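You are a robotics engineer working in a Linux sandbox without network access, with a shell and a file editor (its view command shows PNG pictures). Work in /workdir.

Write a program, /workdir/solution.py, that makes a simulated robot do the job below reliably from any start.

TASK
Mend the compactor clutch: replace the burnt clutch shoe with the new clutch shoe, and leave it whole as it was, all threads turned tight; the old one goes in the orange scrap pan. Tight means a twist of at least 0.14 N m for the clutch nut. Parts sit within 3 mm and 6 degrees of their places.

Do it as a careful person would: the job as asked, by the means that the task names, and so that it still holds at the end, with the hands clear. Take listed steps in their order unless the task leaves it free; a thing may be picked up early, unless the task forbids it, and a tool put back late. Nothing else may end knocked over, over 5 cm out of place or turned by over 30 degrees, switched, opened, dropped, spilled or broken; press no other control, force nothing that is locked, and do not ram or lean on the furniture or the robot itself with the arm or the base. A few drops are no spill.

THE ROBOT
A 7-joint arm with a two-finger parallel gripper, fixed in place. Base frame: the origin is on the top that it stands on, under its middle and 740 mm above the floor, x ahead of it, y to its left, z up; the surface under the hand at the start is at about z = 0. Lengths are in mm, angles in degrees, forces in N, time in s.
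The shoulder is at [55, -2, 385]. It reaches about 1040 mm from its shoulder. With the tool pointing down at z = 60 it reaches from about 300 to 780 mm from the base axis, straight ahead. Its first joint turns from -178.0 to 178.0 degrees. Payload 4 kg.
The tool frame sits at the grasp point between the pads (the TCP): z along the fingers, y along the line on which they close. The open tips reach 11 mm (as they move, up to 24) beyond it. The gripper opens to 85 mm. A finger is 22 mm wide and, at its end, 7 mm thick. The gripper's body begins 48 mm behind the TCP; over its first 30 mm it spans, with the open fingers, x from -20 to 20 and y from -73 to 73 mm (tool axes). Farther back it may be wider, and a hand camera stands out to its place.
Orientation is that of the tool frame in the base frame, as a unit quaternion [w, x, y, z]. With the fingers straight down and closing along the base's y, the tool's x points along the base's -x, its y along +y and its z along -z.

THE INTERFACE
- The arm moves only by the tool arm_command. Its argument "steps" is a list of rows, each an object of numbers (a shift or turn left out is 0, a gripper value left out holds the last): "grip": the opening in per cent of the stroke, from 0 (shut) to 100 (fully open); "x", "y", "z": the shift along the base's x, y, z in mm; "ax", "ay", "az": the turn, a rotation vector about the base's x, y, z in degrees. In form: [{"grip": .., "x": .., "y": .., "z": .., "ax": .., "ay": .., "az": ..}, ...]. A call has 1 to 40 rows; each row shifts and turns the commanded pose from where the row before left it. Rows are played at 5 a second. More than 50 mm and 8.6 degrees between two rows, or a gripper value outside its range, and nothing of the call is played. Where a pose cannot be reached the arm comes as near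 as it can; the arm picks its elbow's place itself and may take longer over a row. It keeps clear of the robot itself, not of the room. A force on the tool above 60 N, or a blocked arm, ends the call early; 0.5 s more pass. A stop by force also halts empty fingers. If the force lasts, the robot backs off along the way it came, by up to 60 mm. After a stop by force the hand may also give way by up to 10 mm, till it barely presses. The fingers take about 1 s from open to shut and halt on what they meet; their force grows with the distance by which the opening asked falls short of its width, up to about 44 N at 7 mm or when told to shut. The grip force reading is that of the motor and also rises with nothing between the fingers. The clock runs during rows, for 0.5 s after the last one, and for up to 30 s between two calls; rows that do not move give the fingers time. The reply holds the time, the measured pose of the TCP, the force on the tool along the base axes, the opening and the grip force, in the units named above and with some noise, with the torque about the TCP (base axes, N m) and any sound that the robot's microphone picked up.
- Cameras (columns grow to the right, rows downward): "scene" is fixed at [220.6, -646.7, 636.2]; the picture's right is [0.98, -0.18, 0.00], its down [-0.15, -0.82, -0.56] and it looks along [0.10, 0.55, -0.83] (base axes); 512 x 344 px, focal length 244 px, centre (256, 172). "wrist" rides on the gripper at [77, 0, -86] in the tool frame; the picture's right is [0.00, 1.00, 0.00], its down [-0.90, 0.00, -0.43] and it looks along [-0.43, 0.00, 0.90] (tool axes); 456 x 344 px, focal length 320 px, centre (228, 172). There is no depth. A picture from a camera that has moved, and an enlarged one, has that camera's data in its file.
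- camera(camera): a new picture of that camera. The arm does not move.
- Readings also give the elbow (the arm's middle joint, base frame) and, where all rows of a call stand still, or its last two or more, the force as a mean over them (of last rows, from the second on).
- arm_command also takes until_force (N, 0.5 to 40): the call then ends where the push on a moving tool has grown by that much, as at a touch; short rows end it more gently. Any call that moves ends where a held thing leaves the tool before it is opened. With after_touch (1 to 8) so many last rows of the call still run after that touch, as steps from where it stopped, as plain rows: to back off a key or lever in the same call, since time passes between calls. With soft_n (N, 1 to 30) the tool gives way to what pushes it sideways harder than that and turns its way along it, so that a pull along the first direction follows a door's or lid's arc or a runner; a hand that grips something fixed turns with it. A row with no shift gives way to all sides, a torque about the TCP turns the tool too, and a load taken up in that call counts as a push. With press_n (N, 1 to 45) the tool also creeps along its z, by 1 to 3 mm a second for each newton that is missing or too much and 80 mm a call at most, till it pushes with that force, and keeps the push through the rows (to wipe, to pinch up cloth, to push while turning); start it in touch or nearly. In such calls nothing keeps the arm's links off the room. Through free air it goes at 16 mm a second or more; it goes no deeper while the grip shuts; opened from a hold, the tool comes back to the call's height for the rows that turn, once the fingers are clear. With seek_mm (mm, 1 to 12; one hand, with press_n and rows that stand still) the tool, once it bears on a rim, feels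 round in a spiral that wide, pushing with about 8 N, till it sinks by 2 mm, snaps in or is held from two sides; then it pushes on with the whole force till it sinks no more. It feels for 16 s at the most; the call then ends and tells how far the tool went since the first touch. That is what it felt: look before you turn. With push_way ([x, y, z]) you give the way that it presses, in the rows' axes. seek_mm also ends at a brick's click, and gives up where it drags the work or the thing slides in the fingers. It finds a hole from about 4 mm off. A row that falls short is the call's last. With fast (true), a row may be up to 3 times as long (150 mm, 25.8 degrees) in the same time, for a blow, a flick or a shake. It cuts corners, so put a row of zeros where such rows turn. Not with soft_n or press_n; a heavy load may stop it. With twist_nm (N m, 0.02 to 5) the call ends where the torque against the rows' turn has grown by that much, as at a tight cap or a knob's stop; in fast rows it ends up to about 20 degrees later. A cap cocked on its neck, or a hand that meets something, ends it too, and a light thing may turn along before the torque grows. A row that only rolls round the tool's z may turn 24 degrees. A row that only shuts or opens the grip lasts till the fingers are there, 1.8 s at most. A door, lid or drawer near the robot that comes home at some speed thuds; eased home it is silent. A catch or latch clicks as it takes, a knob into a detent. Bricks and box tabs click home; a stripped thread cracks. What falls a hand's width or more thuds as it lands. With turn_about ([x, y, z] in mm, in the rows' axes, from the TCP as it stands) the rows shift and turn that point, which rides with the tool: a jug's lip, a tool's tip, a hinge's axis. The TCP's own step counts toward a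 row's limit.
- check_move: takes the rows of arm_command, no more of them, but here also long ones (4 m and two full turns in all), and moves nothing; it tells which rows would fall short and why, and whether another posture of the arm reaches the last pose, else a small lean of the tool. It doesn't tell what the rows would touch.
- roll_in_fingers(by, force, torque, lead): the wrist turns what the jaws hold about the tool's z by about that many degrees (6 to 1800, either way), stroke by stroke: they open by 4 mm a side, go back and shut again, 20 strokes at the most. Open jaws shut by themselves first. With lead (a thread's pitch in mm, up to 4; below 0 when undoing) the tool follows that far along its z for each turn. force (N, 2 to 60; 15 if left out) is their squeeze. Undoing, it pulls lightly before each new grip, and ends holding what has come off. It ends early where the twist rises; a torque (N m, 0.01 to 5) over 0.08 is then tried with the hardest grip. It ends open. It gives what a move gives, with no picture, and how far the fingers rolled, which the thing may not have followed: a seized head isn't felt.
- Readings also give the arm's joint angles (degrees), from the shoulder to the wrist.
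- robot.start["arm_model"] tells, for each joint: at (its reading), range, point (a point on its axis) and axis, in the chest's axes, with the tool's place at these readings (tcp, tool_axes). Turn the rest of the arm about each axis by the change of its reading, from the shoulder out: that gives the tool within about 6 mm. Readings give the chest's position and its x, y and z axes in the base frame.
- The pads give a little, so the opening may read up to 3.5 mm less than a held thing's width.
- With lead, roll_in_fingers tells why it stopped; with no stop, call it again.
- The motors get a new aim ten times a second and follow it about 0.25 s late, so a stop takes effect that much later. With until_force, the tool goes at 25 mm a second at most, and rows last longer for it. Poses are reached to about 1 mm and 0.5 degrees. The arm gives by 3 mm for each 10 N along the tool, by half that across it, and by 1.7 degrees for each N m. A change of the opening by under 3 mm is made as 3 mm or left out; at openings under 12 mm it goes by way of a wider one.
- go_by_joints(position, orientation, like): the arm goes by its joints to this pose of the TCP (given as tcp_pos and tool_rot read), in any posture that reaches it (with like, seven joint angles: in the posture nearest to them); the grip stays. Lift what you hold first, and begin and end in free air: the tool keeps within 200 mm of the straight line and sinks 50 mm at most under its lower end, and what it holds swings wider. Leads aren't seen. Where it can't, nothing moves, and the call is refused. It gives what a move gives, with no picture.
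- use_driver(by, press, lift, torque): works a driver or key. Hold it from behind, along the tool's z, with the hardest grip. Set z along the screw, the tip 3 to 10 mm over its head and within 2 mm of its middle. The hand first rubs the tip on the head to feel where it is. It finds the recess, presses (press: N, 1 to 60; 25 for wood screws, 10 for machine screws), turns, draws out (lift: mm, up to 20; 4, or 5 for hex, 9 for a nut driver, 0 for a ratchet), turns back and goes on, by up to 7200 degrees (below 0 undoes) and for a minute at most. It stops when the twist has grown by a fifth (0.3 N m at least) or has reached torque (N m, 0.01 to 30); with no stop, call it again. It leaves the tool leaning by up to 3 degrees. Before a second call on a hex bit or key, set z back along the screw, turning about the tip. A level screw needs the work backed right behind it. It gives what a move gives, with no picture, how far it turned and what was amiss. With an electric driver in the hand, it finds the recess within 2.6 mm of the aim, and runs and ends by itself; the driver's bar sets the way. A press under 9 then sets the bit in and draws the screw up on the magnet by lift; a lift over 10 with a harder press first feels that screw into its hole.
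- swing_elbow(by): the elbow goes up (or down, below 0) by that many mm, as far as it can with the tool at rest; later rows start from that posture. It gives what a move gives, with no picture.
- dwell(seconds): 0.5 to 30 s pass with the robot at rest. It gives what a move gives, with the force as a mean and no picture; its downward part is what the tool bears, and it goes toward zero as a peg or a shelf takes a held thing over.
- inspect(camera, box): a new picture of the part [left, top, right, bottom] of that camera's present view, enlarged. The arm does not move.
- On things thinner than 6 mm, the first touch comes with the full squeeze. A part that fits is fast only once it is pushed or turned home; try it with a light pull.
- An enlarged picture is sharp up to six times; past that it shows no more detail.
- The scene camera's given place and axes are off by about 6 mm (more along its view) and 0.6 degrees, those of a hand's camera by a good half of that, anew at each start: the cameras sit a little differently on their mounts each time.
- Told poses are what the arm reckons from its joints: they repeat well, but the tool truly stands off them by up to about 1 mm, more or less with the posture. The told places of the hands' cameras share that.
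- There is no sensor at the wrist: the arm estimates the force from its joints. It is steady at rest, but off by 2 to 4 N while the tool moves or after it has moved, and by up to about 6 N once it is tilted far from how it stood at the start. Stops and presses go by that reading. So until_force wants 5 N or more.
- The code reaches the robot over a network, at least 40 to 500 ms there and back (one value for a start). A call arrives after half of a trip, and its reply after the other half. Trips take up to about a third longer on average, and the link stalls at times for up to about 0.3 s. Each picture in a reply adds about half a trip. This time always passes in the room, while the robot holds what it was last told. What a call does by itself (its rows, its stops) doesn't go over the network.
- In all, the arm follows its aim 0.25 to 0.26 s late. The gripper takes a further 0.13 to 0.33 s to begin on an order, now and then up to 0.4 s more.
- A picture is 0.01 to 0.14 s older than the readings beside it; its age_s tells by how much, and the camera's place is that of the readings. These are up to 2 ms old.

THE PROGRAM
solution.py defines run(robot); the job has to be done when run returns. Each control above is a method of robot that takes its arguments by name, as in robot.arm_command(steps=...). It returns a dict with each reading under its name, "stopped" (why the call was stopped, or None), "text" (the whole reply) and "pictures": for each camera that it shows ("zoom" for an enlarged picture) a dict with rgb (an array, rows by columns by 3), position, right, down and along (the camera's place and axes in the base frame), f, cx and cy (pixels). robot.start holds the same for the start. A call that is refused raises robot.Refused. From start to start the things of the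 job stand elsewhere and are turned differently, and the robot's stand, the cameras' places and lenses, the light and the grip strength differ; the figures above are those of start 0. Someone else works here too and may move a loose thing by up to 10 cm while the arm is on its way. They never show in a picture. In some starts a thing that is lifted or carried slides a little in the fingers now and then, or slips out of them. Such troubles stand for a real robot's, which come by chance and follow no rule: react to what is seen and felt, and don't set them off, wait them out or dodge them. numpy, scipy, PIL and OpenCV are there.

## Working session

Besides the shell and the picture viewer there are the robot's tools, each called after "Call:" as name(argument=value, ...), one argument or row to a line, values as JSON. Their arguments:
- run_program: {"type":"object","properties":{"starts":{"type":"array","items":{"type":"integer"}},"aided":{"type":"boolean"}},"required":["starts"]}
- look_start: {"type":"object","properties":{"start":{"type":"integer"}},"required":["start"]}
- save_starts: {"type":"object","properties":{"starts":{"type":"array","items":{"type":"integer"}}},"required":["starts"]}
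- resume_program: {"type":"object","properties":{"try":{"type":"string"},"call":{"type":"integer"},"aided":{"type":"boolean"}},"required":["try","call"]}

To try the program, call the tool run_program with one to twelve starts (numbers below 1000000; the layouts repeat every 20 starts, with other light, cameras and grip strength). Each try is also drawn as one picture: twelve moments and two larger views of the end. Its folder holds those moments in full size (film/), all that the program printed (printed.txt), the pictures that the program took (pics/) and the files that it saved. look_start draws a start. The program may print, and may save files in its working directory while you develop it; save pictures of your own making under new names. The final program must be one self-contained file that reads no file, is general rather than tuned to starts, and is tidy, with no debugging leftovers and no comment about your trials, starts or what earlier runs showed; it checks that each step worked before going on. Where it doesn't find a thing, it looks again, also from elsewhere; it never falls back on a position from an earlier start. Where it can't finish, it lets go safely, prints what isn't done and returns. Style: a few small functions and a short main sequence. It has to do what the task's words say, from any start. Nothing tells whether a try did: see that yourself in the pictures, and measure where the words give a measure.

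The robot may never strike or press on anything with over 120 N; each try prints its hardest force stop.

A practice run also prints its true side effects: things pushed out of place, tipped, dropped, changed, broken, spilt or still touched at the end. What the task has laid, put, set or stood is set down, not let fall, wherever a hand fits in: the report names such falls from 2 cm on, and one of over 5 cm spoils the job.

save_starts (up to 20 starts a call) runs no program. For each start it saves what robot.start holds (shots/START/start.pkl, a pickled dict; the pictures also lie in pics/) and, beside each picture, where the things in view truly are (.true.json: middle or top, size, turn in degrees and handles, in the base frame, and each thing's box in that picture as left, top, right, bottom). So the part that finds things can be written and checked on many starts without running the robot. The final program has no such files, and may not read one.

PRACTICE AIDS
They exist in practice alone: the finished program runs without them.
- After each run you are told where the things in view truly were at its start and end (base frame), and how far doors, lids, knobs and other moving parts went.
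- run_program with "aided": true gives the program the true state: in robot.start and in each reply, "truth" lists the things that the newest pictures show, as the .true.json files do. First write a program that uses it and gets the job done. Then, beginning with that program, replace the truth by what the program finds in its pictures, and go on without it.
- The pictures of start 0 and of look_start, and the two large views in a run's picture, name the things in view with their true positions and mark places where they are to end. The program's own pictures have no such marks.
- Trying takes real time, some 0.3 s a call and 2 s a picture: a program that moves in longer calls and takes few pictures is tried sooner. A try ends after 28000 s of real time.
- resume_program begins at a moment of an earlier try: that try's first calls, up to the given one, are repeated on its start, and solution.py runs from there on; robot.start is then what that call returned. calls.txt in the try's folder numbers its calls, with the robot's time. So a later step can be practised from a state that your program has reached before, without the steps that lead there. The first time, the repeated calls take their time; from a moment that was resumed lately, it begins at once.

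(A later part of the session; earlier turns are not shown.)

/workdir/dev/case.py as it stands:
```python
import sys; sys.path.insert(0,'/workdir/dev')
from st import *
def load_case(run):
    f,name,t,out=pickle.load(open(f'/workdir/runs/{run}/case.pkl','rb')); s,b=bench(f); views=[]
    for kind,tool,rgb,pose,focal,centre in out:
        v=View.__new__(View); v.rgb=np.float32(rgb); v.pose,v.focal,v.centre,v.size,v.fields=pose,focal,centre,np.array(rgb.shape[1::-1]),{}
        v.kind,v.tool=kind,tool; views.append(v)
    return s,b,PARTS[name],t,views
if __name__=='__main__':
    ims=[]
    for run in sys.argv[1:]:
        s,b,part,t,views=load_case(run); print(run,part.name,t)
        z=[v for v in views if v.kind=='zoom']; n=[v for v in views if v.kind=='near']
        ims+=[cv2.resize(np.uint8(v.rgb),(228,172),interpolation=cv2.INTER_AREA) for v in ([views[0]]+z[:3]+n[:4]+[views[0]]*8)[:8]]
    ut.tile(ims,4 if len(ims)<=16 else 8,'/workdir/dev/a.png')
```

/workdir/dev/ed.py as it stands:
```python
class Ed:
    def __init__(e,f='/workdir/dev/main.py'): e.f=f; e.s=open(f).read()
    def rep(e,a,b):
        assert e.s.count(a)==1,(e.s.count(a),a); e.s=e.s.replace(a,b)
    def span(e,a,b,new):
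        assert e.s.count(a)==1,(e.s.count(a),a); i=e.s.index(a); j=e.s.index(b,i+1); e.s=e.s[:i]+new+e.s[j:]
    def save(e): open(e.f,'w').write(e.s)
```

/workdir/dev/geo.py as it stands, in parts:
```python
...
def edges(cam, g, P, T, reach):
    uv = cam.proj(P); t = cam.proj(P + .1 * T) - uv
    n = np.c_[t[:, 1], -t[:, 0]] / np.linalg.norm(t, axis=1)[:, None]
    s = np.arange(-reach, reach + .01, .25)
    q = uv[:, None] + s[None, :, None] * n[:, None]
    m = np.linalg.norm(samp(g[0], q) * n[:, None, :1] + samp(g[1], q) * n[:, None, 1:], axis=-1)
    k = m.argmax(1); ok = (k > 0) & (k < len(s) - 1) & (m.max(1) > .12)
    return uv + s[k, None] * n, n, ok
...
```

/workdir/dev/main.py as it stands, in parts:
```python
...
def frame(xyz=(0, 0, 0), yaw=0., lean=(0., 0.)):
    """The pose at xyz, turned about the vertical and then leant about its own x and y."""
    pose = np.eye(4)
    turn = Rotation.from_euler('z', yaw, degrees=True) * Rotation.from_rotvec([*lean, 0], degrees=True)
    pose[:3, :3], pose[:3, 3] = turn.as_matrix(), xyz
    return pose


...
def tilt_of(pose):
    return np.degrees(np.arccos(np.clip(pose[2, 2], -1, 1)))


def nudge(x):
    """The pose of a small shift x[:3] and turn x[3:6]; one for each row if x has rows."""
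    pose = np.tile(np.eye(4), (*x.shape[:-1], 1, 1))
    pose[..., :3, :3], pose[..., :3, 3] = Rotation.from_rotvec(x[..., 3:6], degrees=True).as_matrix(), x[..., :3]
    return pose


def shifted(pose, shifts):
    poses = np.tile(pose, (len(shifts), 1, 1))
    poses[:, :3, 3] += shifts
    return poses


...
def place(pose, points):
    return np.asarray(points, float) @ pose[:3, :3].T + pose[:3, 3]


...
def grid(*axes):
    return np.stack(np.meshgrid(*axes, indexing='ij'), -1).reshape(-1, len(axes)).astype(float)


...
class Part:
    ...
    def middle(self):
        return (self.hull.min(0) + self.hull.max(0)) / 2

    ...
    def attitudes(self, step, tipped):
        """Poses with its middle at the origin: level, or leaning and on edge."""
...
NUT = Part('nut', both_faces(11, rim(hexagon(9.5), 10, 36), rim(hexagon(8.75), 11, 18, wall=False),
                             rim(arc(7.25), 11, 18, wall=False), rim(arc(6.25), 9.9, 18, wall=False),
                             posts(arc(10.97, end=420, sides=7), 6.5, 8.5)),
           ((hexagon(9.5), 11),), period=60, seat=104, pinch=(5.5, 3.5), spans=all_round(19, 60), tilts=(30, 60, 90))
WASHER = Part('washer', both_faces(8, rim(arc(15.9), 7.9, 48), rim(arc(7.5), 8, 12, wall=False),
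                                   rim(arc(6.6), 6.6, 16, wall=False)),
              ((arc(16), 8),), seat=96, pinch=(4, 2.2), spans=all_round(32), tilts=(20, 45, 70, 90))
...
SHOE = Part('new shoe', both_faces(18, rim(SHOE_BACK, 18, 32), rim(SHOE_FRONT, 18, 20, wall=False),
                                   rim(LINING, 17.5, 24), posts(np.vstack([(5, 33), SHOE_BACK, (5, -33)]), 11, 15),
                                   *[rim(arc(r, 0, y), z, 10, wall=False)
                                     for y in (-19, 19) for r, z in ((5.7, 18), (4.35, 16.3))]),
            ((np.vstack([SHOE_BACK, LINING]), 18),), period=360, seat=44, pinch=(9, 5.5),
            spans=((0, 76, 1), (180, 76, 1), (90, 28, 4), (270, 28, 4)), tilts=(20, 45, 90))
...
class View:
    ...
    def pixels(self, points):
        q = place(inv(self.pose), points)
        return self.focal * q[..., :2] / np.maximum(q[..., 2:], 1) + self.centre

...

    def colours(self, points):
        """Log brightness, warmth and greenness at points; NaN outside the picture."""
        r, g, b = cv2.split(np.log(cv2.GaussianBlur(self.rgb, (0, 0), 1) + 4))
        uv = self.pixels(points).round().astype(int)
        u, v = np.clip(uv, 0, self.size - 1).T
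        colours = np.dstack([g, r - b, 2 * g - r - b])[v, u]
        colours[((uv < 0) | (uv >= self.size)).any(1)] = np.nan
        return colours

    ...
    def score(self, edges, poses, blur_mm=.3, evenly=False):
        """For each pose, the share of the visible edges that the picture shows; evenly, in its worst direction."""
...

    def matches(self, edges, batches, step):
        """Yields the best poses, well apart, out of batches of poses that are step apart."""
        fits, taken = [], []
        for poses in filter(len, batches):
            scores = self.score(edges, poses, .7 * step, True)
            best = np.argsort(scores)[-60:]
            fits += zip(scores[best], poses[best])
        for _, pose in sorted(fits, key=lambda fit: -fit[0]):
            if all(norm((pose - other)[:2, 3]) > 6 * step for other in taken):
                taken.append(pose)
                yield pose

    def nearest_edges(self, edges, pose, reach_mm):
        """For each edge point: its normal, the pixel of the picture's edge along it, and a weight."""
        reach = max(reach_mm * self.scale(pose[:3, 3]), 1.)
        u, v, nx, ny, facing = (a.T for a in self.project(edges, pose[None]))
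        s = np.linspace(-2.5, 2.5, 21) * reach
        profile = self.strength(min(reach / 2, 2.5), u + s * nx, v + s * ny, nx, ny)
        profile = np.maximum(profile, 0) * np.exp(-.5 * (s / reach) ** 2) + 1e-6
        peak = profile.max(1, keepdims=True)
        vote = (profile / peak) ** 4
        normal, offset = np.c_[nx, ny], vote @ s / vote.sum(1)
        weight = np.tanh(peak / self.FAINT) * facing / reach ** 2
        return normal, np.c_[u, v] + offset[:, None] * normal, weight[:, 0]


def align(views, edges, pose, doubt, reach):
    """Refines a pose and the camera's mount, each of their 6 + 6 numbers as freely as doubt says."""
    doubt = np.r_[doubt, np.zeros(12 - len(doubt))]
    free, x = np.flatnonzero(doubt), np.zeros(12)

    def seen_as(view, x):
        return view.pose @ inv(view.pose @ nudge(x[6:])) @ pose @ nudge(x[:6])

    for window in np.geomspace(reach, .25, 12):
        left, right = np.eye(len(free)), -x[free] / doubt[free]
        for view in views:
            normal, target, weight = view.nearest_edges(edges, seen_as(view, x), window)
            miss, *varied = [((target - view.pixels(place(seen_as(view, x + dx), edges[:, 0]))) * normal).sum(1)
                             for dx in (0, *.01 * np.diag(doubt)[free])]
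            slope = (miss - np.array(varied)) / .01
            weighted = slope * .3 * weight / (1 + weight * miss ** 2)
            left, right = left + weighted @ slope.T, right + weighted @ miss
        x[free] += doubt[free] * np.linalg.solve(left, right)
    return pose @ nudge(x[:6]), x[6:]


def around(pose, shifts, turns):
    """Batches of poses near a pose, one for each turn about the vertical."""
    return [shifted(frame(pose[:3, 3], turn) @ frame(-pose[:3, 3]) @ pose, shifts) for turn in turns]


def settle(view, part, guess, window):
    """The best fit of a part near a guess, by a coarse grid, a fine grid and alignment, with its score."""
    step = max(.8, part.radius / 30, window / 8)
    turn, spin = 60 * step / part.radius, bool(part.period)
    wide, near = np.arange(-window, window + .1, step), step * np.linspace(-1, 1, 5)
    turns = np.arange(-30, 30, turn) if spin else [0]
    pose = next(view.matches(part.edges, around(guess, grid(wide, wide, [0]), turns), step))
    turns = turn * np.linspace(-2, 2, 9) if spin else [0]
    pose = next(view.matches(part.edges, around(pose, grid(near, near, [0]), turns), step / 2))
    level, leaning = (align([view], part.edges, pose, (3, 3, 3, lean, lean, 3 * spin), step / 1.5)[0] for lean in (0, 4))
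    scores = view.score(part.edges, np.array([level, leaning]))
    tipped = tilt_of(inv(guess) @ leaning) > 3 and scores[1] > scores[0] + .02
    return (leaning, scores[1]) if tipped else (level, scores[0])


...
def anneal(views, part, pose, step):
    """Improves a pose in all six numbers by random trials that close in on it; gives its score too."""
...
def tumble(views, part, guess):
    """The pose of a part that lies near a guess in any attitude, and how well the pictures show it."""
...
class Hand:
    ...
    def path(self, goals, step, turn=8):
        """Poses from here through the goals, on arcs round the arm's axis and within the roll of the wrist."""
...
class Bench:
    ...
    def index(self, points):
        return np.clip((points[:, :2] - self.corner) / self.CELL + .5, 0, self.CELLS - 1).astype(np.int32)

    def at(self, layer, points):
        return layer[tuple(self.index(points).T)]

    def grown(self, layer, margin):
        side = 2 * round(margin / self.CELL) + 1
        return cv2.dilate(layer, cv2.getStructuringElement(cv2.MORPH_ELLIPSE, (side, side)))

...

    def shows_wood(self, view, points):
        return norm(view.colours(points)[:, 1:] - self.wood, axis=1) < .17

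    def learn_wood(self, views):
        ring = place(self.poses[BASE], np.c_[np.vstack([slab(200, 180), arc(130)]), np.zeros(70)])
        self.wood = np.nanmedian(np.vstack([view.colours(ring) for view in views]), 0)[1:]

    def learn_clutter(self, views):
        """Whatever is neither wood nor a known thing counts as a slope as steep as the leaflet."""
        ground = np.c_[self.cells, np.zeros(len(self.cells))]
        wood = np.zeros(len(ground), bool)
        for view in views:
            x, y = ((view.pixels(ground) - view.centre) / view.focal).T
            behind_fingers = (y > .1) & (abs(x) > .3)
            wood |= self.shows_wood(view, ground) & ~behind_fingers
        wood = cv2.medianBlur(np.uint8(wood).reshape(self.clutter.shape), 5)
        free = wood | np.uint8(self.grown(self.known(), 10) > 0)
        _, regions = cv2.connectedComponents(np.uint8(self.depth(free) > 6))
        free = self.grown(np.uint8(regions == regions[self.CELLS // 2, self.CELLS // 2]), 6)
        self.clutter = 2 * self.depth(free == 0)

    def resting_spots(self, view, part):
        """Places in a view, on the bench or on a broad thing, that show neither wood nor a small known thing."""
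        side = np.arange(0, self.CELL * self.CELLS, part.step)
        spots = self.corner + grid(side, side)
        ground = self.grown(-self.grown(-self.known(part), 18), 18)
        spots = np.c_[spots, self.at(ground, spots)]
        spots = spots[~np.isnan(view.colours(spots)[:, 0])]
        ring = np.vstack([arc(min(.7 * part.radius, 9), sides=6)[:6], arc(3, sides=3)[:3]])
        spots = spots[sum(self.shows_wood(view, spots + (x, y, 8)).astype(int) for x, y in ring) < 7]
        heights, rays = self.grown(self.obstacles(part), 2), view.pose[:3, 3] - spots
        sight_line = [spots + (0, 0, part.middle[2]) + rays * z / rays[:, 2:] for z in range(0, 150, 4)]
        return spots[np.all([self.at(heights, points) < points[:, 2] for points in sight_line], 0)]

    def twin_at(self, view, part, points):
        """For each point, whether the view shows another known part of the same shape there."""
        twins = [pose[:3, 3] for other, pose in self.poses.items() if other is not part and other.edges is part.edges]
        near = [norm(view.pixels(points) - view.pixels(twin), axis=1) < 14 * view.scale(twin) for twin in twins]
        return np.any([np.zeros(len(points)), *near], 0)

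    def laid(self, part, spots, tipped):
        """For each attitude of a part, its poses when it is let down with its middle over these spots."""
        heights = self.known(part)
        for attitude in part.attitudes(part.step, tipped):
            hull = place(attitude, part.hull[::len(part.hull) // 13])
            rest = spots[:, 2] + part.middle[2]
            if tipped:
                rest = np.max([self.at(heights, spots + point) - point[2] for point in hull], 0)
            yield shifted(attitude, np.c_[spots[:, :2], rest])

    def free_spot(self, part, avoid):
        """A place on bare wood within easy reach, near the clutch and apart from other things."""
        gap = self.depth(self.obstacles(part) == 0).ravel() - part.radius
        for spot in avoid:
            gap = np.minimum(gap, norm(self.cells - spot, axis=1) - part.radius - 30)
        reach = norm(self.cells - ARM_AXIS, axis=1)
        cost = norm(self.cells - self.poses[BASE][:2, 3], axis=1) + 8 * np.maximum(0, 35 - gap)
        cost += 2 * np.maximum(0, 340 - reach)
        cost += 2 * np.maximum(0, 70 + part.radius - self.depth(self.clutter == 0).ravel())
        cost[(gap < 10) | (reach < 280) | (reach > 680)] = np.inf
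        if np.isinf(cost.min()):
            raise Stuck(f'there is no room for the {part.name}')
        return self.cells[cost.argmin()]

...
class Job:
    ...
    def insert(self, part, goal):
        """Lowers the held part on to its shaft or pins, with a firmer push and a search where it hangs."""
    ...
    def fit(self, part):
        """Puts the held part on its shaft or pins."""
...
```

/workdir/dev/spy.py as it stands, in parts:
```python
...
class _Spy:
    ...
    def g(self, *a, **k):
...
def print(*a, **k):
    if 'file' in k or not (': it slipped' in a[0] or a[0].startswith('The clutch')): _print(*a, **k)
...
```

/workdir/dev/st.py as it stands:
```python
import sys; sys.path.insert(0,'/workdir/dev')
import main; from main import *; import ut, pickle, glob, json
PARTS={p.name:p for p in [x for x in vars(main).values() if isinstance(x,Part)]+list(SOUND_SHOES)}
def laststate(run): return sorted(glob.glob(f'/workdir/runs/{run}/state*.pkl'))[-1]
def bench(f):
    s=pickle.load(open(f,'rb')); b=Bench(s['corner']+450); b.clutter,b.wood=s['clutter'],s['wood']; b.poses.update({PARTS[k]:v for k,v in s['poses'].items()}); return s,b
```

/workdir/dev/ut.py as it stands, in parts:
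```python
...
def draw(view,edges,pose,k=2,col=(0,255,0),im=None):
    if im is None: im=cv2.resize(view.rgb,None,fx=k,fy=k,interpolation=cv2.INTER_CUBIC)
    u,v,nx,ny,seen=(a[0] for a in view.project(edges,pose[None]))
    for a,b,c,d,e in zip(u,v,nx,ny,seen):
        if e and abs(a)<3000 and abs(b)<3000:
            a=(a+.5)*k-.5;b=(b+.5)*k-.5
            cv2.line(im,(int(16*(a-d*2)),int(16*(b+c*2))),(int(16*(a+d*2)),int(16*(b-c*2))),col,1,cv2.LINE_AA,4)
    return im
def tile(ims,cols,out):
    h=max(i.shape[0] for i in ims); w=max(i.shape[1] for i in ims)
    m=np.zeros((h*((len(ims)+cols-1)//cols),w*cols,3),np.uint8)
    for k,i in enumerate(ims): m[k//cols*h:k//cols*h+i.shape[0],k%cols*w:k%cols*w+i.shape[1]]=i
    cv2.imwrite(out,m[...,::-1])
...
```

```bash
cd /workdir && cat > dev/t9.py <<'EOF'
import sys; sys.path.insert(0,'/workdir/dev')
from case import *; import time
def blobs(self, view, part):
    known = self.known(part)
    ground = self.grown(-self.grown(-known, 18), 18)
    spots = np.c_[self.cells, ground.ravel()]
    colours = view.colours(spots)
    heights, rays = self.grown(known, 2), view.pose[:3, 3] - spots
    plain = ~np.isnan(colours[:, 0])
    for z in range(1, 130, 4):
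        points = spots + rays * z / rays[:, 2:]
        plain &= self.at(heights, points) < points[:, 2]
    odd = np.zeros(len(spots), np.float32)
    for level in np.unique(spots[plain, 2]):
        same = plain & (spots[:, 2] == level)
        usual = np.nanmedian(colours[same & (self.clutter.ravel() == 0)] if level == 0 else colours[same], 0)
        odd[same] = np.clip(norm((colours[same] - usual) * (.25, 1, 1), axis=1) / .15 - .7, 0, 1)
    odd = odd.reshape(ground.shape)
    inner, outer = (cv2.GaussianBlur(odd, (0, 0), r / self.CELL) for r in (3, part.radius + 4))
    return odd, inner - outer - .0*(self.clutter > 0), spots
CASES=sys.argv[1:] or '020_start0 021_start11 022_start10 024_start4 026_start6'.split()
ims=[]
for run in CASES:
    s,b,part,t,views=load_case(run); c=np.array(t['centre']); print(run,part.name,c,t['tilt'])
    W=[v for v in views if v.kind=='wide']
    for k,v in enumerate(W[:9]):
        uv=v.pixels(c); inside=((uv>0)&(uv<v.size)).all()
        t0=time.time(); odd,bl,spots=blobs(b,v,part); bl=np.where(b.clutter<20,bl,0); f=bl.ravel().copy(); out=[]
        for n in range(12):
            i=f.argmax(); d=norm(spots[i,:2]-c[:2]); out.append('%s%.2f'%('*' if d<part.radius+10 else '',f[i])); f[norm(spots[:,:2]-spots[i,:2],axis=1)<part.radius+10]=-1
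        print('  wide',k,'in' if inside else 'out','%.1fs'%(time.time()-t0),' '.join(out))
        if k<4:
            im=np.uint8(np.dstack([np.clip(bl,0,1),odd*.6,np.clip(b.known(part)/60,0,1)+(b.clutter>0)*.3]).clip(0,1)*255).copy()
            cv2.circle(im,tuple(int(x) for x in b.index(c[None])[0][::-1]),int(part.radius/2+6),(255,255,255),1); ims.append(im[60:-60,60:-60])
ut.tile(ims,4,'/workdir/dev/a.png')
EOF
timeout 570 python dev/t9.py
```

```text
020_start0 nut [ 108. -380.   10.] 90
  wide 0 in 0.3s *0.74 0.58 0.57 0.56 0.50 0.50 0.45 0.45 0.44 0.42 0.42 0.42
  wide 1 in 0.3s *0.77 0.63 0.62 0.61 0.60 0.60 0.59 0.58 0.58 0.56 0.54 0.52
  wide 2 in 0.3s *0.77 0.64 0.63 0.59 0.58 0.56 0.56 0.55 0.54 0.51 0.51 0.48
  wide 3 in 0.3s *0.74 0.64 0.56 0.54 0.53 0.52 0.51 0.51 0.50 0.49 0.49 0.49
  wide 4 in 0.3s *0.75 0.61 0.59 0.53 0.51 0.50 0.48 0.46 0.44 0.44 0.43 0.43
  wide 5 in 0.3s *0.77 0.63 0.60 0.60 0.57 0.57 0.56 0.55 0.55 0.54 0.54 0.53
  wide 6 in 0.3s *0.73 0.65 0.62 0.62 0.60 0.59 0.59 0.58 0.57 0.54 0.54 0.53
  wide 7 in 0.3s *0.70 0.62 0.61 0.58 0.56 0.55 0.54 0.52 0.51 0.51 0.51 0.49
  wide 8 in 0.3s *0.74 0.63 0.59 0.56 0.51 0.50 0.50 0.49 0.49 0.48 0.46 0.45
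021_start11 nut [510. 107.  10.] 90
  wide 0 in 0.2s *0.71 0.63 0.58 0.56 0.55 0.54 0.47 0.47 0.46 0.46 0.44 0.42
  wide 1 in 0.2s *0.72 0.69 0.63 0.62 0.60 0.60 0.60 0.59 0.58 0.57 0.57 0.56
  wide 2 in 0.2s *0.66 0.64 0.62 0.62 0.60 0.60 0.60 0.57 0.52 0.51 0.50 0.50
  wide 3 in 0.2s *0.74 0.63 0.63 0.62 0.54 0.51 0.50 0.49 0.47 0.47 0.45 0.43
  wide 4 in 0.2s *0.74 0.61 0.59 0.59 0.58 0.57 0.56 0.55 0.54 0.52 0.51 0.51
  wide 5 in 0.3s *0.72 0.65 0.64 0.52 0.51 0.51 0.48 0.47 0.45 0.43 0.41 0.41
  wide 6 in 0.3s 0.66 *0.65 0.64 0.63 0.62 0.60 0.59 0.58 0.55 0.55 0.53 0.51
  wide 7 in 0.3s 0.64 0.58 0.57 0.55 0.54 0.52 0.52 0.52 0.52 0.50 0.50 0.49
  wide 8 in 0.2s 0.62 *0.61 0.61 0.60 0.60 0.59 0.57 0.55 0.54 0.53 0.51 0.50
022_start10 burnt shoe [697. 226.  18.] 90
  wide 0 out 0.3s *0.85 0.75 0.73 0.72 0.71 0.67 0.66 0.65 0.62 0.62 0.61 0.61
  wide 1 in 0.3s *0.79 *0.74 0.65 0.65 0.63 0.61 0.54 0.53 0.52 0.52 0.50 0.45
  wide 2 in 0.3s *0.83 *0.80 0.75 0.66 0.65 0.65 0.64 0.61 0.59 0.59 0.59 0.58
  wide 3 in 0.3s 0.87 0.83 0.81 0.80 0.79 *0.78 *0.77 0.75 0.73 0.72 0.68 0.67
  wide 4 in 0.3s 0.72 0.72 *0.70 *0.68 0.67 0.65 0.64 0.59 0.59 0.54 0.54 0.52
  wide 5 in 0.3s 0.89 0.86 0.85 *0.71 *0.68 0.67 0.66 0.64 0.62 0.61 0.55 0.53
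  wide 6 in 0.3s 0.88 0.87 *0.86 0.85 0.83 0.83 *0.82 0.73 0.68 0.68 0.65 0.65
  wide 7 in 0.3s 0.85 0.82 0.81 *0.81 *0.76 0.75 0.74 0.73 0.70 0.69 0.68 0.68
  wide 8 in 0.3s 0.86 0.78 0.69 0.69 0.68 0.66 0.65 *0.64 0.61 *0.60 0.59 0.59
024_start4 burnt shoe [414. 602.  18.] 90
  wide 0 out 0.3s 0.88 0.80 0.79 0.75 0.75 0.74 0.73 0.70 0.69 0.67 0.63 0.63
  wide 1 in 0.3s *0.78 0.77 *0.76 0.70 0.66 0.65 0.60 0.59 0.58 0.56 0.55 0.49
  wide 2 in 0.3s *0.84 *0.83 0.78 0.76 0.74 0.69 0.69 0.68 0.68 0.67 0.66 0.65
  wide 3 in 0.3s 0.85 0.81 0.81 *0.81 0.79 0.78 *0.77 0.76 0.70 0.69 0.68 0.67
  wide 4 in 0.3s 0.74 0.72 0.68 *0.66 0.65 *0.64 0.63 0.61 0.60 *0.60 0.58 0.56
  wide 5 in 0.3s 0.88 0.87 0.77 0.74 0.72 *0.67 0.64 *0.62 0.60 0.59 0.58 0.58
  wide 6 in 0.3s 0.89 0.84 *0.84 *0.83 0.83 0.78 0.72 0.70 0.69 0.69 0.68 0.65
  wide 7 in 0.3s 0.83 0.83 0.81 *0.80 0.75 *0.75 0.70 0.69 0.68 0.66 0.65 0.65
  wide 8 in 0.3s 0.86 0.78 0.74 0.72 0.72 0.69 0.68 0.65 0.63 *0.61 0.60 *0.59
026_start6 washer [ 320. -537.   26.] 90
  wide 0 in 0.2s 0.67 0.64 0.63 0.62 0.61 0.58 0.57 0.55 0.52 0.51 0.51 0.48
  wide 1 in 0.2s 0.67 0.64 0.60 0.59 0.57 0.57 0.52 0.51 0.50 0.46 0.46 0.46
  wide 2 in 0.3s 0.72 0.71 0.65 0.61 0.61 0.60 0.59 0.58 0.57 0.57 0.56 0.54
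  wide 3 in 0.3s 0.71 0.68 0.68 0.67 0.63 0.60 0.59 0.59 0.59 0.58 0.57 0.56
  wide 4 in 0.2s 0.60 0.57 0.55 0.54 0.54 0.49 0.48 0.47 0.46 0.44 0.40 0.39
  wide 5 in 0.2s 0.68 0.65 0.63 0.62 0.62 0.58 0.56 0.54 0.54 0.50 0.48 *0.48
  wide 6 in 0.2s 0.65 0.63 0.60 0.59 0.59 0.58 0.58 0.57 0.56 0.56 0.55 0.53
  wide 7 in 0.2s 0.69 0.69 0.67 0.67 0.63 0.62 0.57 0.56 0.56 *0.51 0.51 0.49
  wide 8 in 0.2s 0.58 0.56 0.55 0.53 0.51 0.50 0.50 0.48 0.42 *0.41 *0.41 0.40
```

View /workdir/dev/a.png

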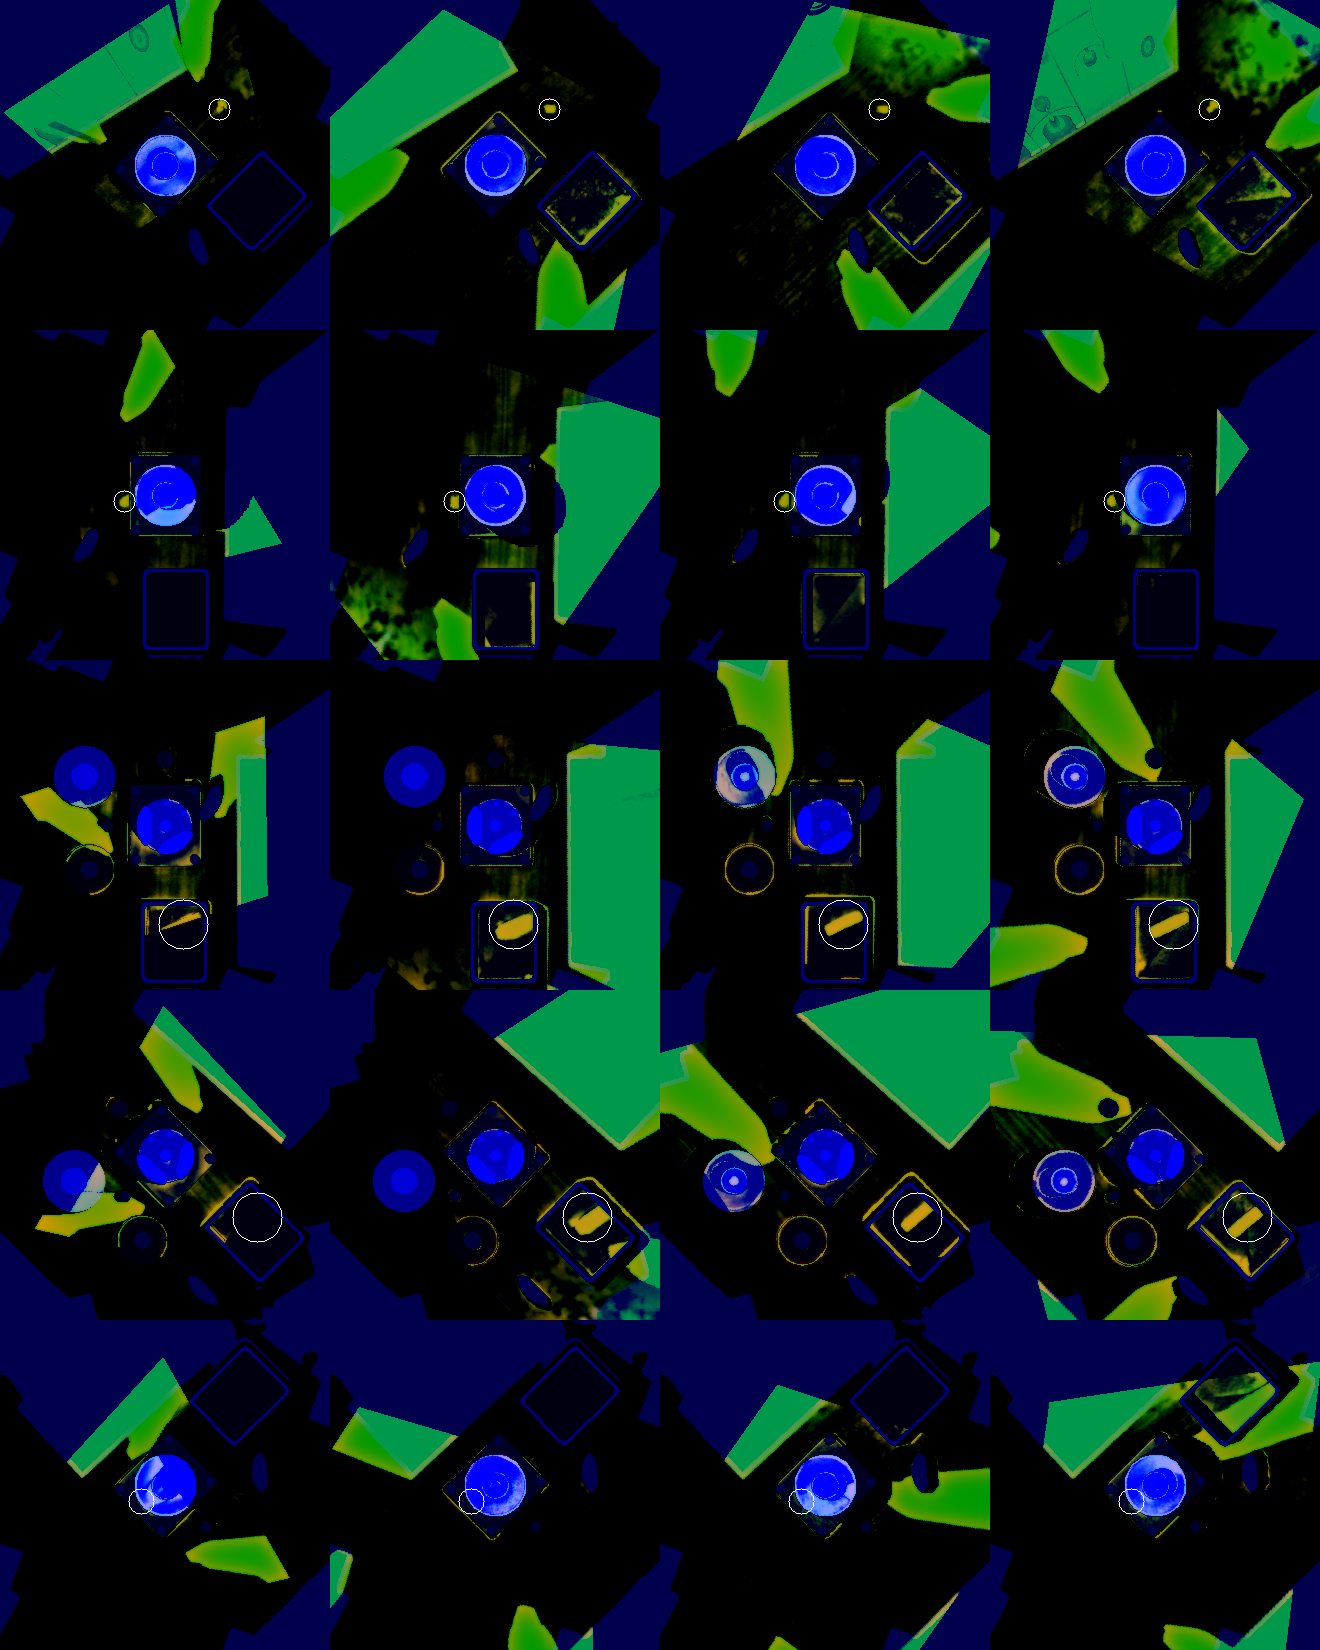

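```bash
cd /workdir && cat > /tmp/e.py <<'EOF'
import sys; sys.path.insert(0,'/workdir/dev')
from ed import Ed
e=Ed()
e.span("    def matches(self","    def nearest_edges","")
e.rep("def align(views",'''def matches(views, edges, batches, step):
    """Yields the best poses, well apart, out of batches of poses that are step apart."""
    fits, taken = [], []
    for poses in filter(len, batches):
        scores = sum(view.score(edges, poses, .7 * step, True) for view in views)
        best = np.argsort(scores)[-60:]
        fits += zip(scores[best], poses[best])
    for _, pose in sorted(fits, key=lambda fit: -fit[0]):
        if all(norm((pose - other)[:2, 3]) > 6 * step for other in taken):
            taken.append(pose)
            yield pose


def align(views''')
e.rep("next(view.matches(part.edges, around(guess","next(matches([view], part.edges, around(guess")
e.rep("next(view.matches(part.edges, around(pose","next(matches([view], part.edges, around(pose")
e.span("    def resting_spots","    def twin_at",'''    def oddness(self, view, known, spots):
        """How far, from 0 to 1, spots differ in colour from others at their height; NaN where they are hidden."""
        colours, rays = view.colours(spots), view.pose[:3, 3] - spots
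        plain, heights = ~np.isnan(colours[:, 0]) & ~view.behind_fingers(spots), self.grown(known, 2)
        for z in range(1, 130, 4):
            plain &= self.at(heights, spots + rays * z / rays[:, 2:]) < spots[:, 2] + z
        odd = np.full(len(spots), np.nan, np.float32)
        for level in np.unique(spots[plain, 2]):
            same = plain & (spots[:, 2] == level)
            usual = np.median(colours[same, 1:], 0) if level else self.wood
            odd[same] = np.clip(norm(colours[same, 1:] - usual, axis=1) / .15 - .6, 0, 1)
        return odd

    def resting_spots(self, views, part):
        """The places, on the bench or on a broad thing, where all views show something small and unknown."""
        known = self.known(part)
        ground = self.grown(-self.grown(-known, 18), 18)
        spots = np.c_[self.cells, ground.ravel()]
        odd = np.nan_to_num(np.fmin.reduce([self.oddness(view, known, spots) for view in views])).reshape(known.shape)
        inner, outer = (cv2.GaussianBlur(odd, (0, 0), r / self.CELL) for r in (part.radius / 3, 2 * part.radius))
        skip = np.s_[::round(part.step / self.CELL), ::round(part.step / self.CELL)]
        blob = np.where(self.clutter < 40, inner - outer, -1)[skip].ravel()
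        return spots.reshape(*known.shape, 3)[skip].reshape(-1, 3)[np.argsort(blob)[-1500:]]

''')
e.rep('''            x, y = ((view.pixels(ground) - view.centre) / view.focal).T
            behind_fingers = (y > .1) & (abs(x) > .3)
            wood |= self.shows_wood(view, ground) & ~behind_fingers
''','''            wood |= (norm(view.colours(ground)[:, 1:] - self.wood, axis=1) < .17) & ~view.behind_fingers(ground)
''')
e.span("    def shows_wood","    def learn_wood","")
e.rep("    def colours(self, points):",'''    def behind_fingers(self, points):
        x, y = ((self.pixels(points) - self.centre) / self.focal).T
        return (y > .1) & (abs(x) > .3)

    def colours(self, points):''')
e.rep("    def free_spot",'''    def laid(self, part, spots, tipped):
        """For each attitude of a part, its poses when it is let down with its middle over these spots."""
        heights = self.known(part)
        for attitude in part.attitudes(part.step, tipped):
            hull = place(attitude, part.hull[::len(part.hull) // 13])
            rest = spots[:, 2] + part.middle[2]
            if tipped:
                rest = np.max([self.at(heights, spots + point) - point[2] for point in hull], 0)
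            yield shifted(attitude, np.c_[spots[:, :2], rest])

    def free_spot''') if "def laid" not in e.s else None
e.save()
EOF
python /tmp/e.py && grep -n "def laid\|def twin_at\|def resting" dev/main.py && cat > dev/t8.py <<'EOF'
import sys; sys.path.insert(0,'/workdir/dev')
from case import *; import time
CASES=sys.argv[1:] or '020_start0 021_start11 022_start10 023_start8 024_start4 025_start10 026_start6'.split()
ims=[]
for run in CASES:
    s,b,part,t,views=load_case(run); c=np.array(t['centre']); print(run,part.name,c,t['tilt'])
    W=[v for v in views if v.kind=='wide']; Z=[v for v in views if v.kind=='zoom']; N=[v for v in views if v.kind=='near']
    for R in (W[:1],W[1:5],W[5:9]):
        t0=time.time(); spots=b.resting_spots(R,part)
        G=list(islice(matches(R,part.edges[::2],b.laid(part,spots,True),part.step),3))
        print('  round',int((norm(spots[:,:2]-c[:2],axis=1)<2*part.step).sum()),'%.1fs'%(time.time()-t0),' | '.join('%s t%.0f %.2f'%((place(g,part.middle)-c).round(),tilt_of(g),np.mean([v.score(part.edges[::2],g[None],.7*part.step,True)[0] for v in R])) for g in G),end='')
        G=[g for g in G if norm((place(g,part.middle)-c)[:2])<4*part.step]
        z=[q for q in Z if any(norm(q.tool-v.tool)<1e-6 for v in R)]
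        if G and z:
            t0=time.time(); p,sc=tumble(z,part,G[0]); print('  ZOOM%d %s t%.0f %.2f %.1fs'%(len(z),(place(p,part.middle)-c).round(1),tilt_of(p),sc,time.time()-t0),np.array([v.score(part.edges,p[None],.8)[0] for v in z]),end='')
            ims+=[ut.draw(v,part.edges,p,1,im=np.uint8(v.rgb)) for v in z[:4]] if len(z)==4 and R[0] is W[1] else []
        print()
ut.tile([cv2.resize(i,None,fx=.7,fy=.7,interpolation=cv2.INTER_AREA) for i in ims],4,'/workdir/dev/a.png')
EOF
timeout 570 python dev/t8.py
```

```text
620:    def resting_spots(self, views, part):
631:    def twin_at(self, view, part, points):
637:    def laid(self, part, spots, tipped):
020_start0 nut [ 108. -380.   10.] 90
  round 13 1.0s [2. 2. 0.] t30 0.60 | [-8.  4.  1.] t90 0.53 | [-76. -74.   1.] t60 0.52  ZOOM1 [-0.1 -0.7 -0.6] t90 0.83 0.9s [0.76]
  round 7 4.2s [-0.  2.  0.] t30 0.40 | [-6.  2.  2.] t60 0.20 | [-78. -76.   1.] t60 0.18  ZOOM4 [-1.3  0.9 -3.7] t93 0.41 2.1s [0.43 0.49 0.67 0.4 ]
  round 9 3.6s [-0. -0.  0.] t30 0.32 | [-6.  2.  1.] t60 0.25 | [-80. -76.   1.] t60 0.21  ZOOM4 [-1.1  0.2 -3.2] t13 0.19 1.7s [0.18 0.26 0.4  0.36]
021_start11 nut [510. 107.  10.] 90
  round 12 0.9s [-71.  17.  14.] t30 0.63 | [21. 39. 79.] t60 0.55 | [53. 15. 14.] t30 0.56
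  round 12 4.0s [ 1. -1. -0.] t30 0.46 | [-165.  215.    0.] t30 0.19 | [147. 147.  18.] t60 0.20  ZOOM4 [-0.4 -0.3 -2.8] t89 0.78 2.1s [0.73 0.8  0.62 0.79]
  round 12 3.8s [ 1. -3. -0.] t30 0.36 | [-169.  217.    0.] t30 0.28 | [-167.  213.   -0.] t90 0.17  ZOOM4 [-0.6 -1.  -4.2] t90 0.51 2.0s [0.68 0.57 0.06 0.71]
022_start10 burnt shoe [697. 226.  18.] 90
  round 11 3.3s [-248. -150.    8.] t45 0.55 | [-148.   22.   28.] t90 0.59 | [-132.   22.   28.] t90 0.57
  round 11 12.4s [-0. -2. -9.] t90 0.41 | [-172.  118.   -4.] t90 0.36 | [-88. 118. -13.] t90 0.33  ZOOM4 [-1.2 -0.5  0.6] t90 0.84 2.9s [0.82 0.96 0.91 0.83]
  round 11 12.0s [ 4. -6.  5.] t20 0.44 | [-172.  118.   -4.] t90 0.37 | [-188.  118.   -4.] t90 0.33  ZOOM4 [-1.1 -0.7  0.9] t90 0.82 2.9s [0.88 0.9  0.94 0.87]
023_start8 drum [474. 157.  57.] 37
  round 12 1.0s [-1. -0. -4.] t30 0.74 | [ -7. -24.   4.] t45 0.46 | [ 17. -12.  -4.] t30 0.48  ZOOM1 [-0.4  0.3 -1. ] t36 0.79 0.6s [0.81]
  round 12 3.5s [-1. -0. -3.] t30 0.83 | [  5. -18.  -9.] t15 0.55 | [17. -0.  4.] t45 0.39  ZOOM4 [-0.5  0.1  0.1] t36 0.91 1.7s [0.96 0.95 0.97 0.96]
  round 12 3.6s [-1. -0. -4.] t30 0.67 | [  5. -18.  -9.] t15 0.45 | [-13. -12.   8.] t45 0.20  ZOOM4 [-1.3  0.2  0.9] t37 0.84 2.1s [0.95 0.96 0.84 0.88]
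024_start4 burnt shoe [414. 602.  18.] 90
  round 0 3.9s [-139. -115.   28.] t90 0.62 | [-143.  -95.   28.] t90 0.55 | [ -95. -103.   -0.] t20 0.53
  round 13 13.9s [ 1. -3.  7.] t90 0.59 | [ 5.  5. 11.] t90 0.38 | [-171.   41.   -8.] t45 0.36  ZOOM4 [-0.1 -0.6  2.6] t90 0.81 3.1s [0.83 0.91 0.91 0.91]
  round 13 13.7s [-3. -3. 17.] t90 0.54 | [-3.  5.  8.] t90 0.29 | [-323. -131.   -4.] t90 0.30  ZOOM4 [-0.7 -1.3  4.3] t90 0.82 3.0s [0.9  0.96 0.83 0.92]
025_start10 drum [486. 157.  75.] 47
  round 14 1.2s [ 7. -3. 19.] t45 0.57 | [  7. -27.  29.] t15 0.40 | [-11.  -9.  19.] t45 0.35  ZOOM1 [-1.2 -0.  -0.5] t47 0.70 0.7s [0.73]
  round 14 3.5s [-5. -9. 14.] t30 0.51 | [-17. -21.  20.] t30 0.22 | [ 25. -27.  30.] t45 0.16  ZOOM4 [-0.9 -0.4  0.4] t47 0.87 1.6s [0.98 0.86 0.83 0.94]
  round 14 2.8s [-5. -3. 19.] t45 0.40 | [235. 195. -22.] t30 0.21 | [-17. -27.  38.] t15 0.20  ZOOM4 [-0.9 -0.4  0.5] t47 0.81 1.8s [0.93 0.89 0.72 0.89]
026_start6 washer [ 320. -537.   26.] 90
  round 12 0.7s [ 49.  70. -10.] t70 0.70 | [-9. 10. 66.] t45 0.58 | [-21.  12.  78.] t45 0.56
  round 0 2.9s [ -63. -126.  -10.] t70 0.28 | [ -67. -114.  -17.] t20 0.25 | [ -67. -104.  -10.] t90 0.25
  round 0 2.9s [ -61. -128.  -10.] t90 0.34 | [ -71. -136.  -10.] t90 0.26 | [ -69. -104.  -10.] t90 0.25
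```

```bash
cd /workdir && cat > /tmp/e.py <<'EOF'
import sys; sys.path.insert(0,'/workdir/dev')
from ed import Ed
e=Ed()
e.span("def anneal(","def freshness",'''def anneal(views, part, pose):
    """Improves a pose by random trials that close in on it, each view being allowed a small error of its own."""
    random, middle = np.random.default_rng(0), frame(part.middle)
    spread, errors = np.diag([part.step] * 3 + [12.] * 3) ** 2, grid(*[np.linspace(-2.4, 2.4, 13)] * 2, [0])
    for blur in np.geomspace(.7 * part.step, .4, 12):
        fits = np.array([view.score(part.edges, shifted(pose, errors), blur) for view in views])
        offsets = errors[(fits - .01 * norm(errors, axis=1)).argmax(1)]
        trials = random.multivariate_normal(np.zeros(6), spread, 300)
        poses = pose @ middle @ nudge(trials) @ inv(middle)
        scores = sum(view.score(part.edges, frame(offset) @ poses, blur) for view, offset in zip(views, offsets))
        best = trials[np.argsort(scores)[-25:]]
        pose = frame(offsets.mean(0)) @ pose @ middle @ nudge(best.mean(0)) @ inv(middle)
        spread = .3 * spread + .7 * best.T @ best / len(best)
    return pose, fits.max(1).mean()


def tumble(views, part, guess):
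    """The pose of a part that lies near a guess in any attitude, and how well the pictures show it."""
    spots = place(guess, part.middle) + part.step * grid(*[np.arange(-2, 3)] * 3)
    batches = np.array([shifted(attitude, spots) for attitude in part.attitudes(part.step, True)])
    scores = sum(view.score(part.edges[::2], np.vstack(batches), .7 * part.step) for view in views)
    scores = scores.reshape(len(batches), -1)
    starts = [batches[k, scores[k].argmax()] for k in np.argsort(scores.max(1))[-8:]]
    return max((anneal(views, part, start) for start in starts), key=lambda fit: fit[1])


''')
e.save()
EOF
python /tmp/e.py && cat > dev/t10.py <<'EOF'
import sys; sys.path.insert(0,'/workdir/dev')
from case import *; import time
CASES=sys.argv[1:] or '020_start0 021_start11 022_start10 023_start8 024_start4 025_start10 026_start6'.split()
ims=[]; rng=np.random.default_rng(1)
for run in CASES:
    s,b,part,t,views=load_case(run); c=np.array(t['centre']); print(run,part.name,c,t['tilt'])
    Z=[v for v in views if v.kind=='zoom']; N=[v for v in views if v.kind=='near']
    for z in (Z[-8:-4],Z[-4:],N[:3]):
        t0=time.time(); g=frame(c+rng.uniform(-1,1,3)*part.step-part.middle); p,sc=tumble(z,part,g)
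        print('  %s t%.0f axis %.0f %.2f %.1fs'%((place(p,part.middle)-c).round(1),tilt_of(p),np.degrees(np.arctan2(p[1,2],p[0,2]))%180,sc,time.time()-t0),end=' false:')
        if z[0] is Z[-8]: ims+=[ut.draw(v,part.edges,p,1,im=np.uint8(v.rgb)) for v in z[:4]]
        for o in (NUT,WASHER,SHOE):
            if o.edges is not part.edges and z[0] is Z[-8]: print(' %s %.2f'%(o.name,tumble(z,o,frame(c+(4,3,0)-o.middle))[1]),end='')
        print()
ut.tile([cv2.resize(i,None,fx=.6,fy=.6,interpolation=cv2.INTER_AREA) for i in ims],4,'/workdir/dev/a.png')
EOF
timeout 570 python dev/t10.py
```

```text
020_start0 nut [ 108. -380.   10.] 90
  [-1.2 -1.1 -2.5] t89 axis 4 0.77 2.1s false: washer 0.28 new shoe 0.18
  [-1.7 -1.7 -4.1] t90 axis 3 0.75 2.0s false:
  [ 1.6 -1.6 -0.2] t91 axis 5 0.77 2.7s false:
021_start11 nut [510. 107.  10.] 90
  [-0.2 -0.3 -3.6] t88 axis 58 0.79 2.1s false: washer 0.41 new shoe 0.40
  [-0.8 -1.  -3.3] t91 axis 58 0.55 2.0s false:
  [2.3 1.1 2. ] t40 axis 65 0.37 1.8s false:
022_start10 burnt shoe [697. 226.  18.] 90
  [-1.5 -0.5  1.8] t91 axis 24 0.88 3.2s false: nut 0.47 washer 0.47
  [-1. -1.  1.] t90 axis 24 0.87 3.2s false:
  [-1.4 -0.5  0. ] t90 axis 24 0.93 2.9s false:
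023_start8 drum [474. 157.  57.] 37
  [-0.5  0.2 -0.7] t36 axis 106 0.94 1.9s false: nut 0.46 washer 0.45 new shoe 0.37
  [-1.2 -0.7 -2.2] t36 axis 107 0.90 2.4s false:
  [-0.6  0.4 -0.2] t36 axis 107 0.95 1.8s false:
024_start4 burnt shoe [414. 602.  18.] 90
  [-0.3 -0.8  3.3] t90 axis 40 0.87 3.9s false: nut 0.36 washer 0.38
  [-0.7 -1.1  3.9] t91 axis 40 0.86 3.4s false:
  [ 0.1 -0.7 -0.1] t90 axis 40 0.87 2.9s false:
025_start10 drum [486. 157.  75.] 47
  [-0.8 -0.2 -1.1] t47 axis 67 0.90 2.5s false: nut 0.39 washer 0.41 new shoe 0.34
  [-1.  -0.4  0.1] t47 axis 67 0.84 2.6s false:
  [-1.1 -0.4 -1.3] t47 axis 67 0.83 1.9s false:
026_start6 washer [ 320. -537.   26.] 90
  [ 1.3 -7.8 12.3] t91 axis 126 0.45 2.8s false: nut 0.38 new shoe 0.40
  [-4.1 -5.1  2.2] t79 axis 114 0.35 2.1s false:
  [-0.7 -0.3 -1.1] t93 axis 120 0.59 2.1s false:
```

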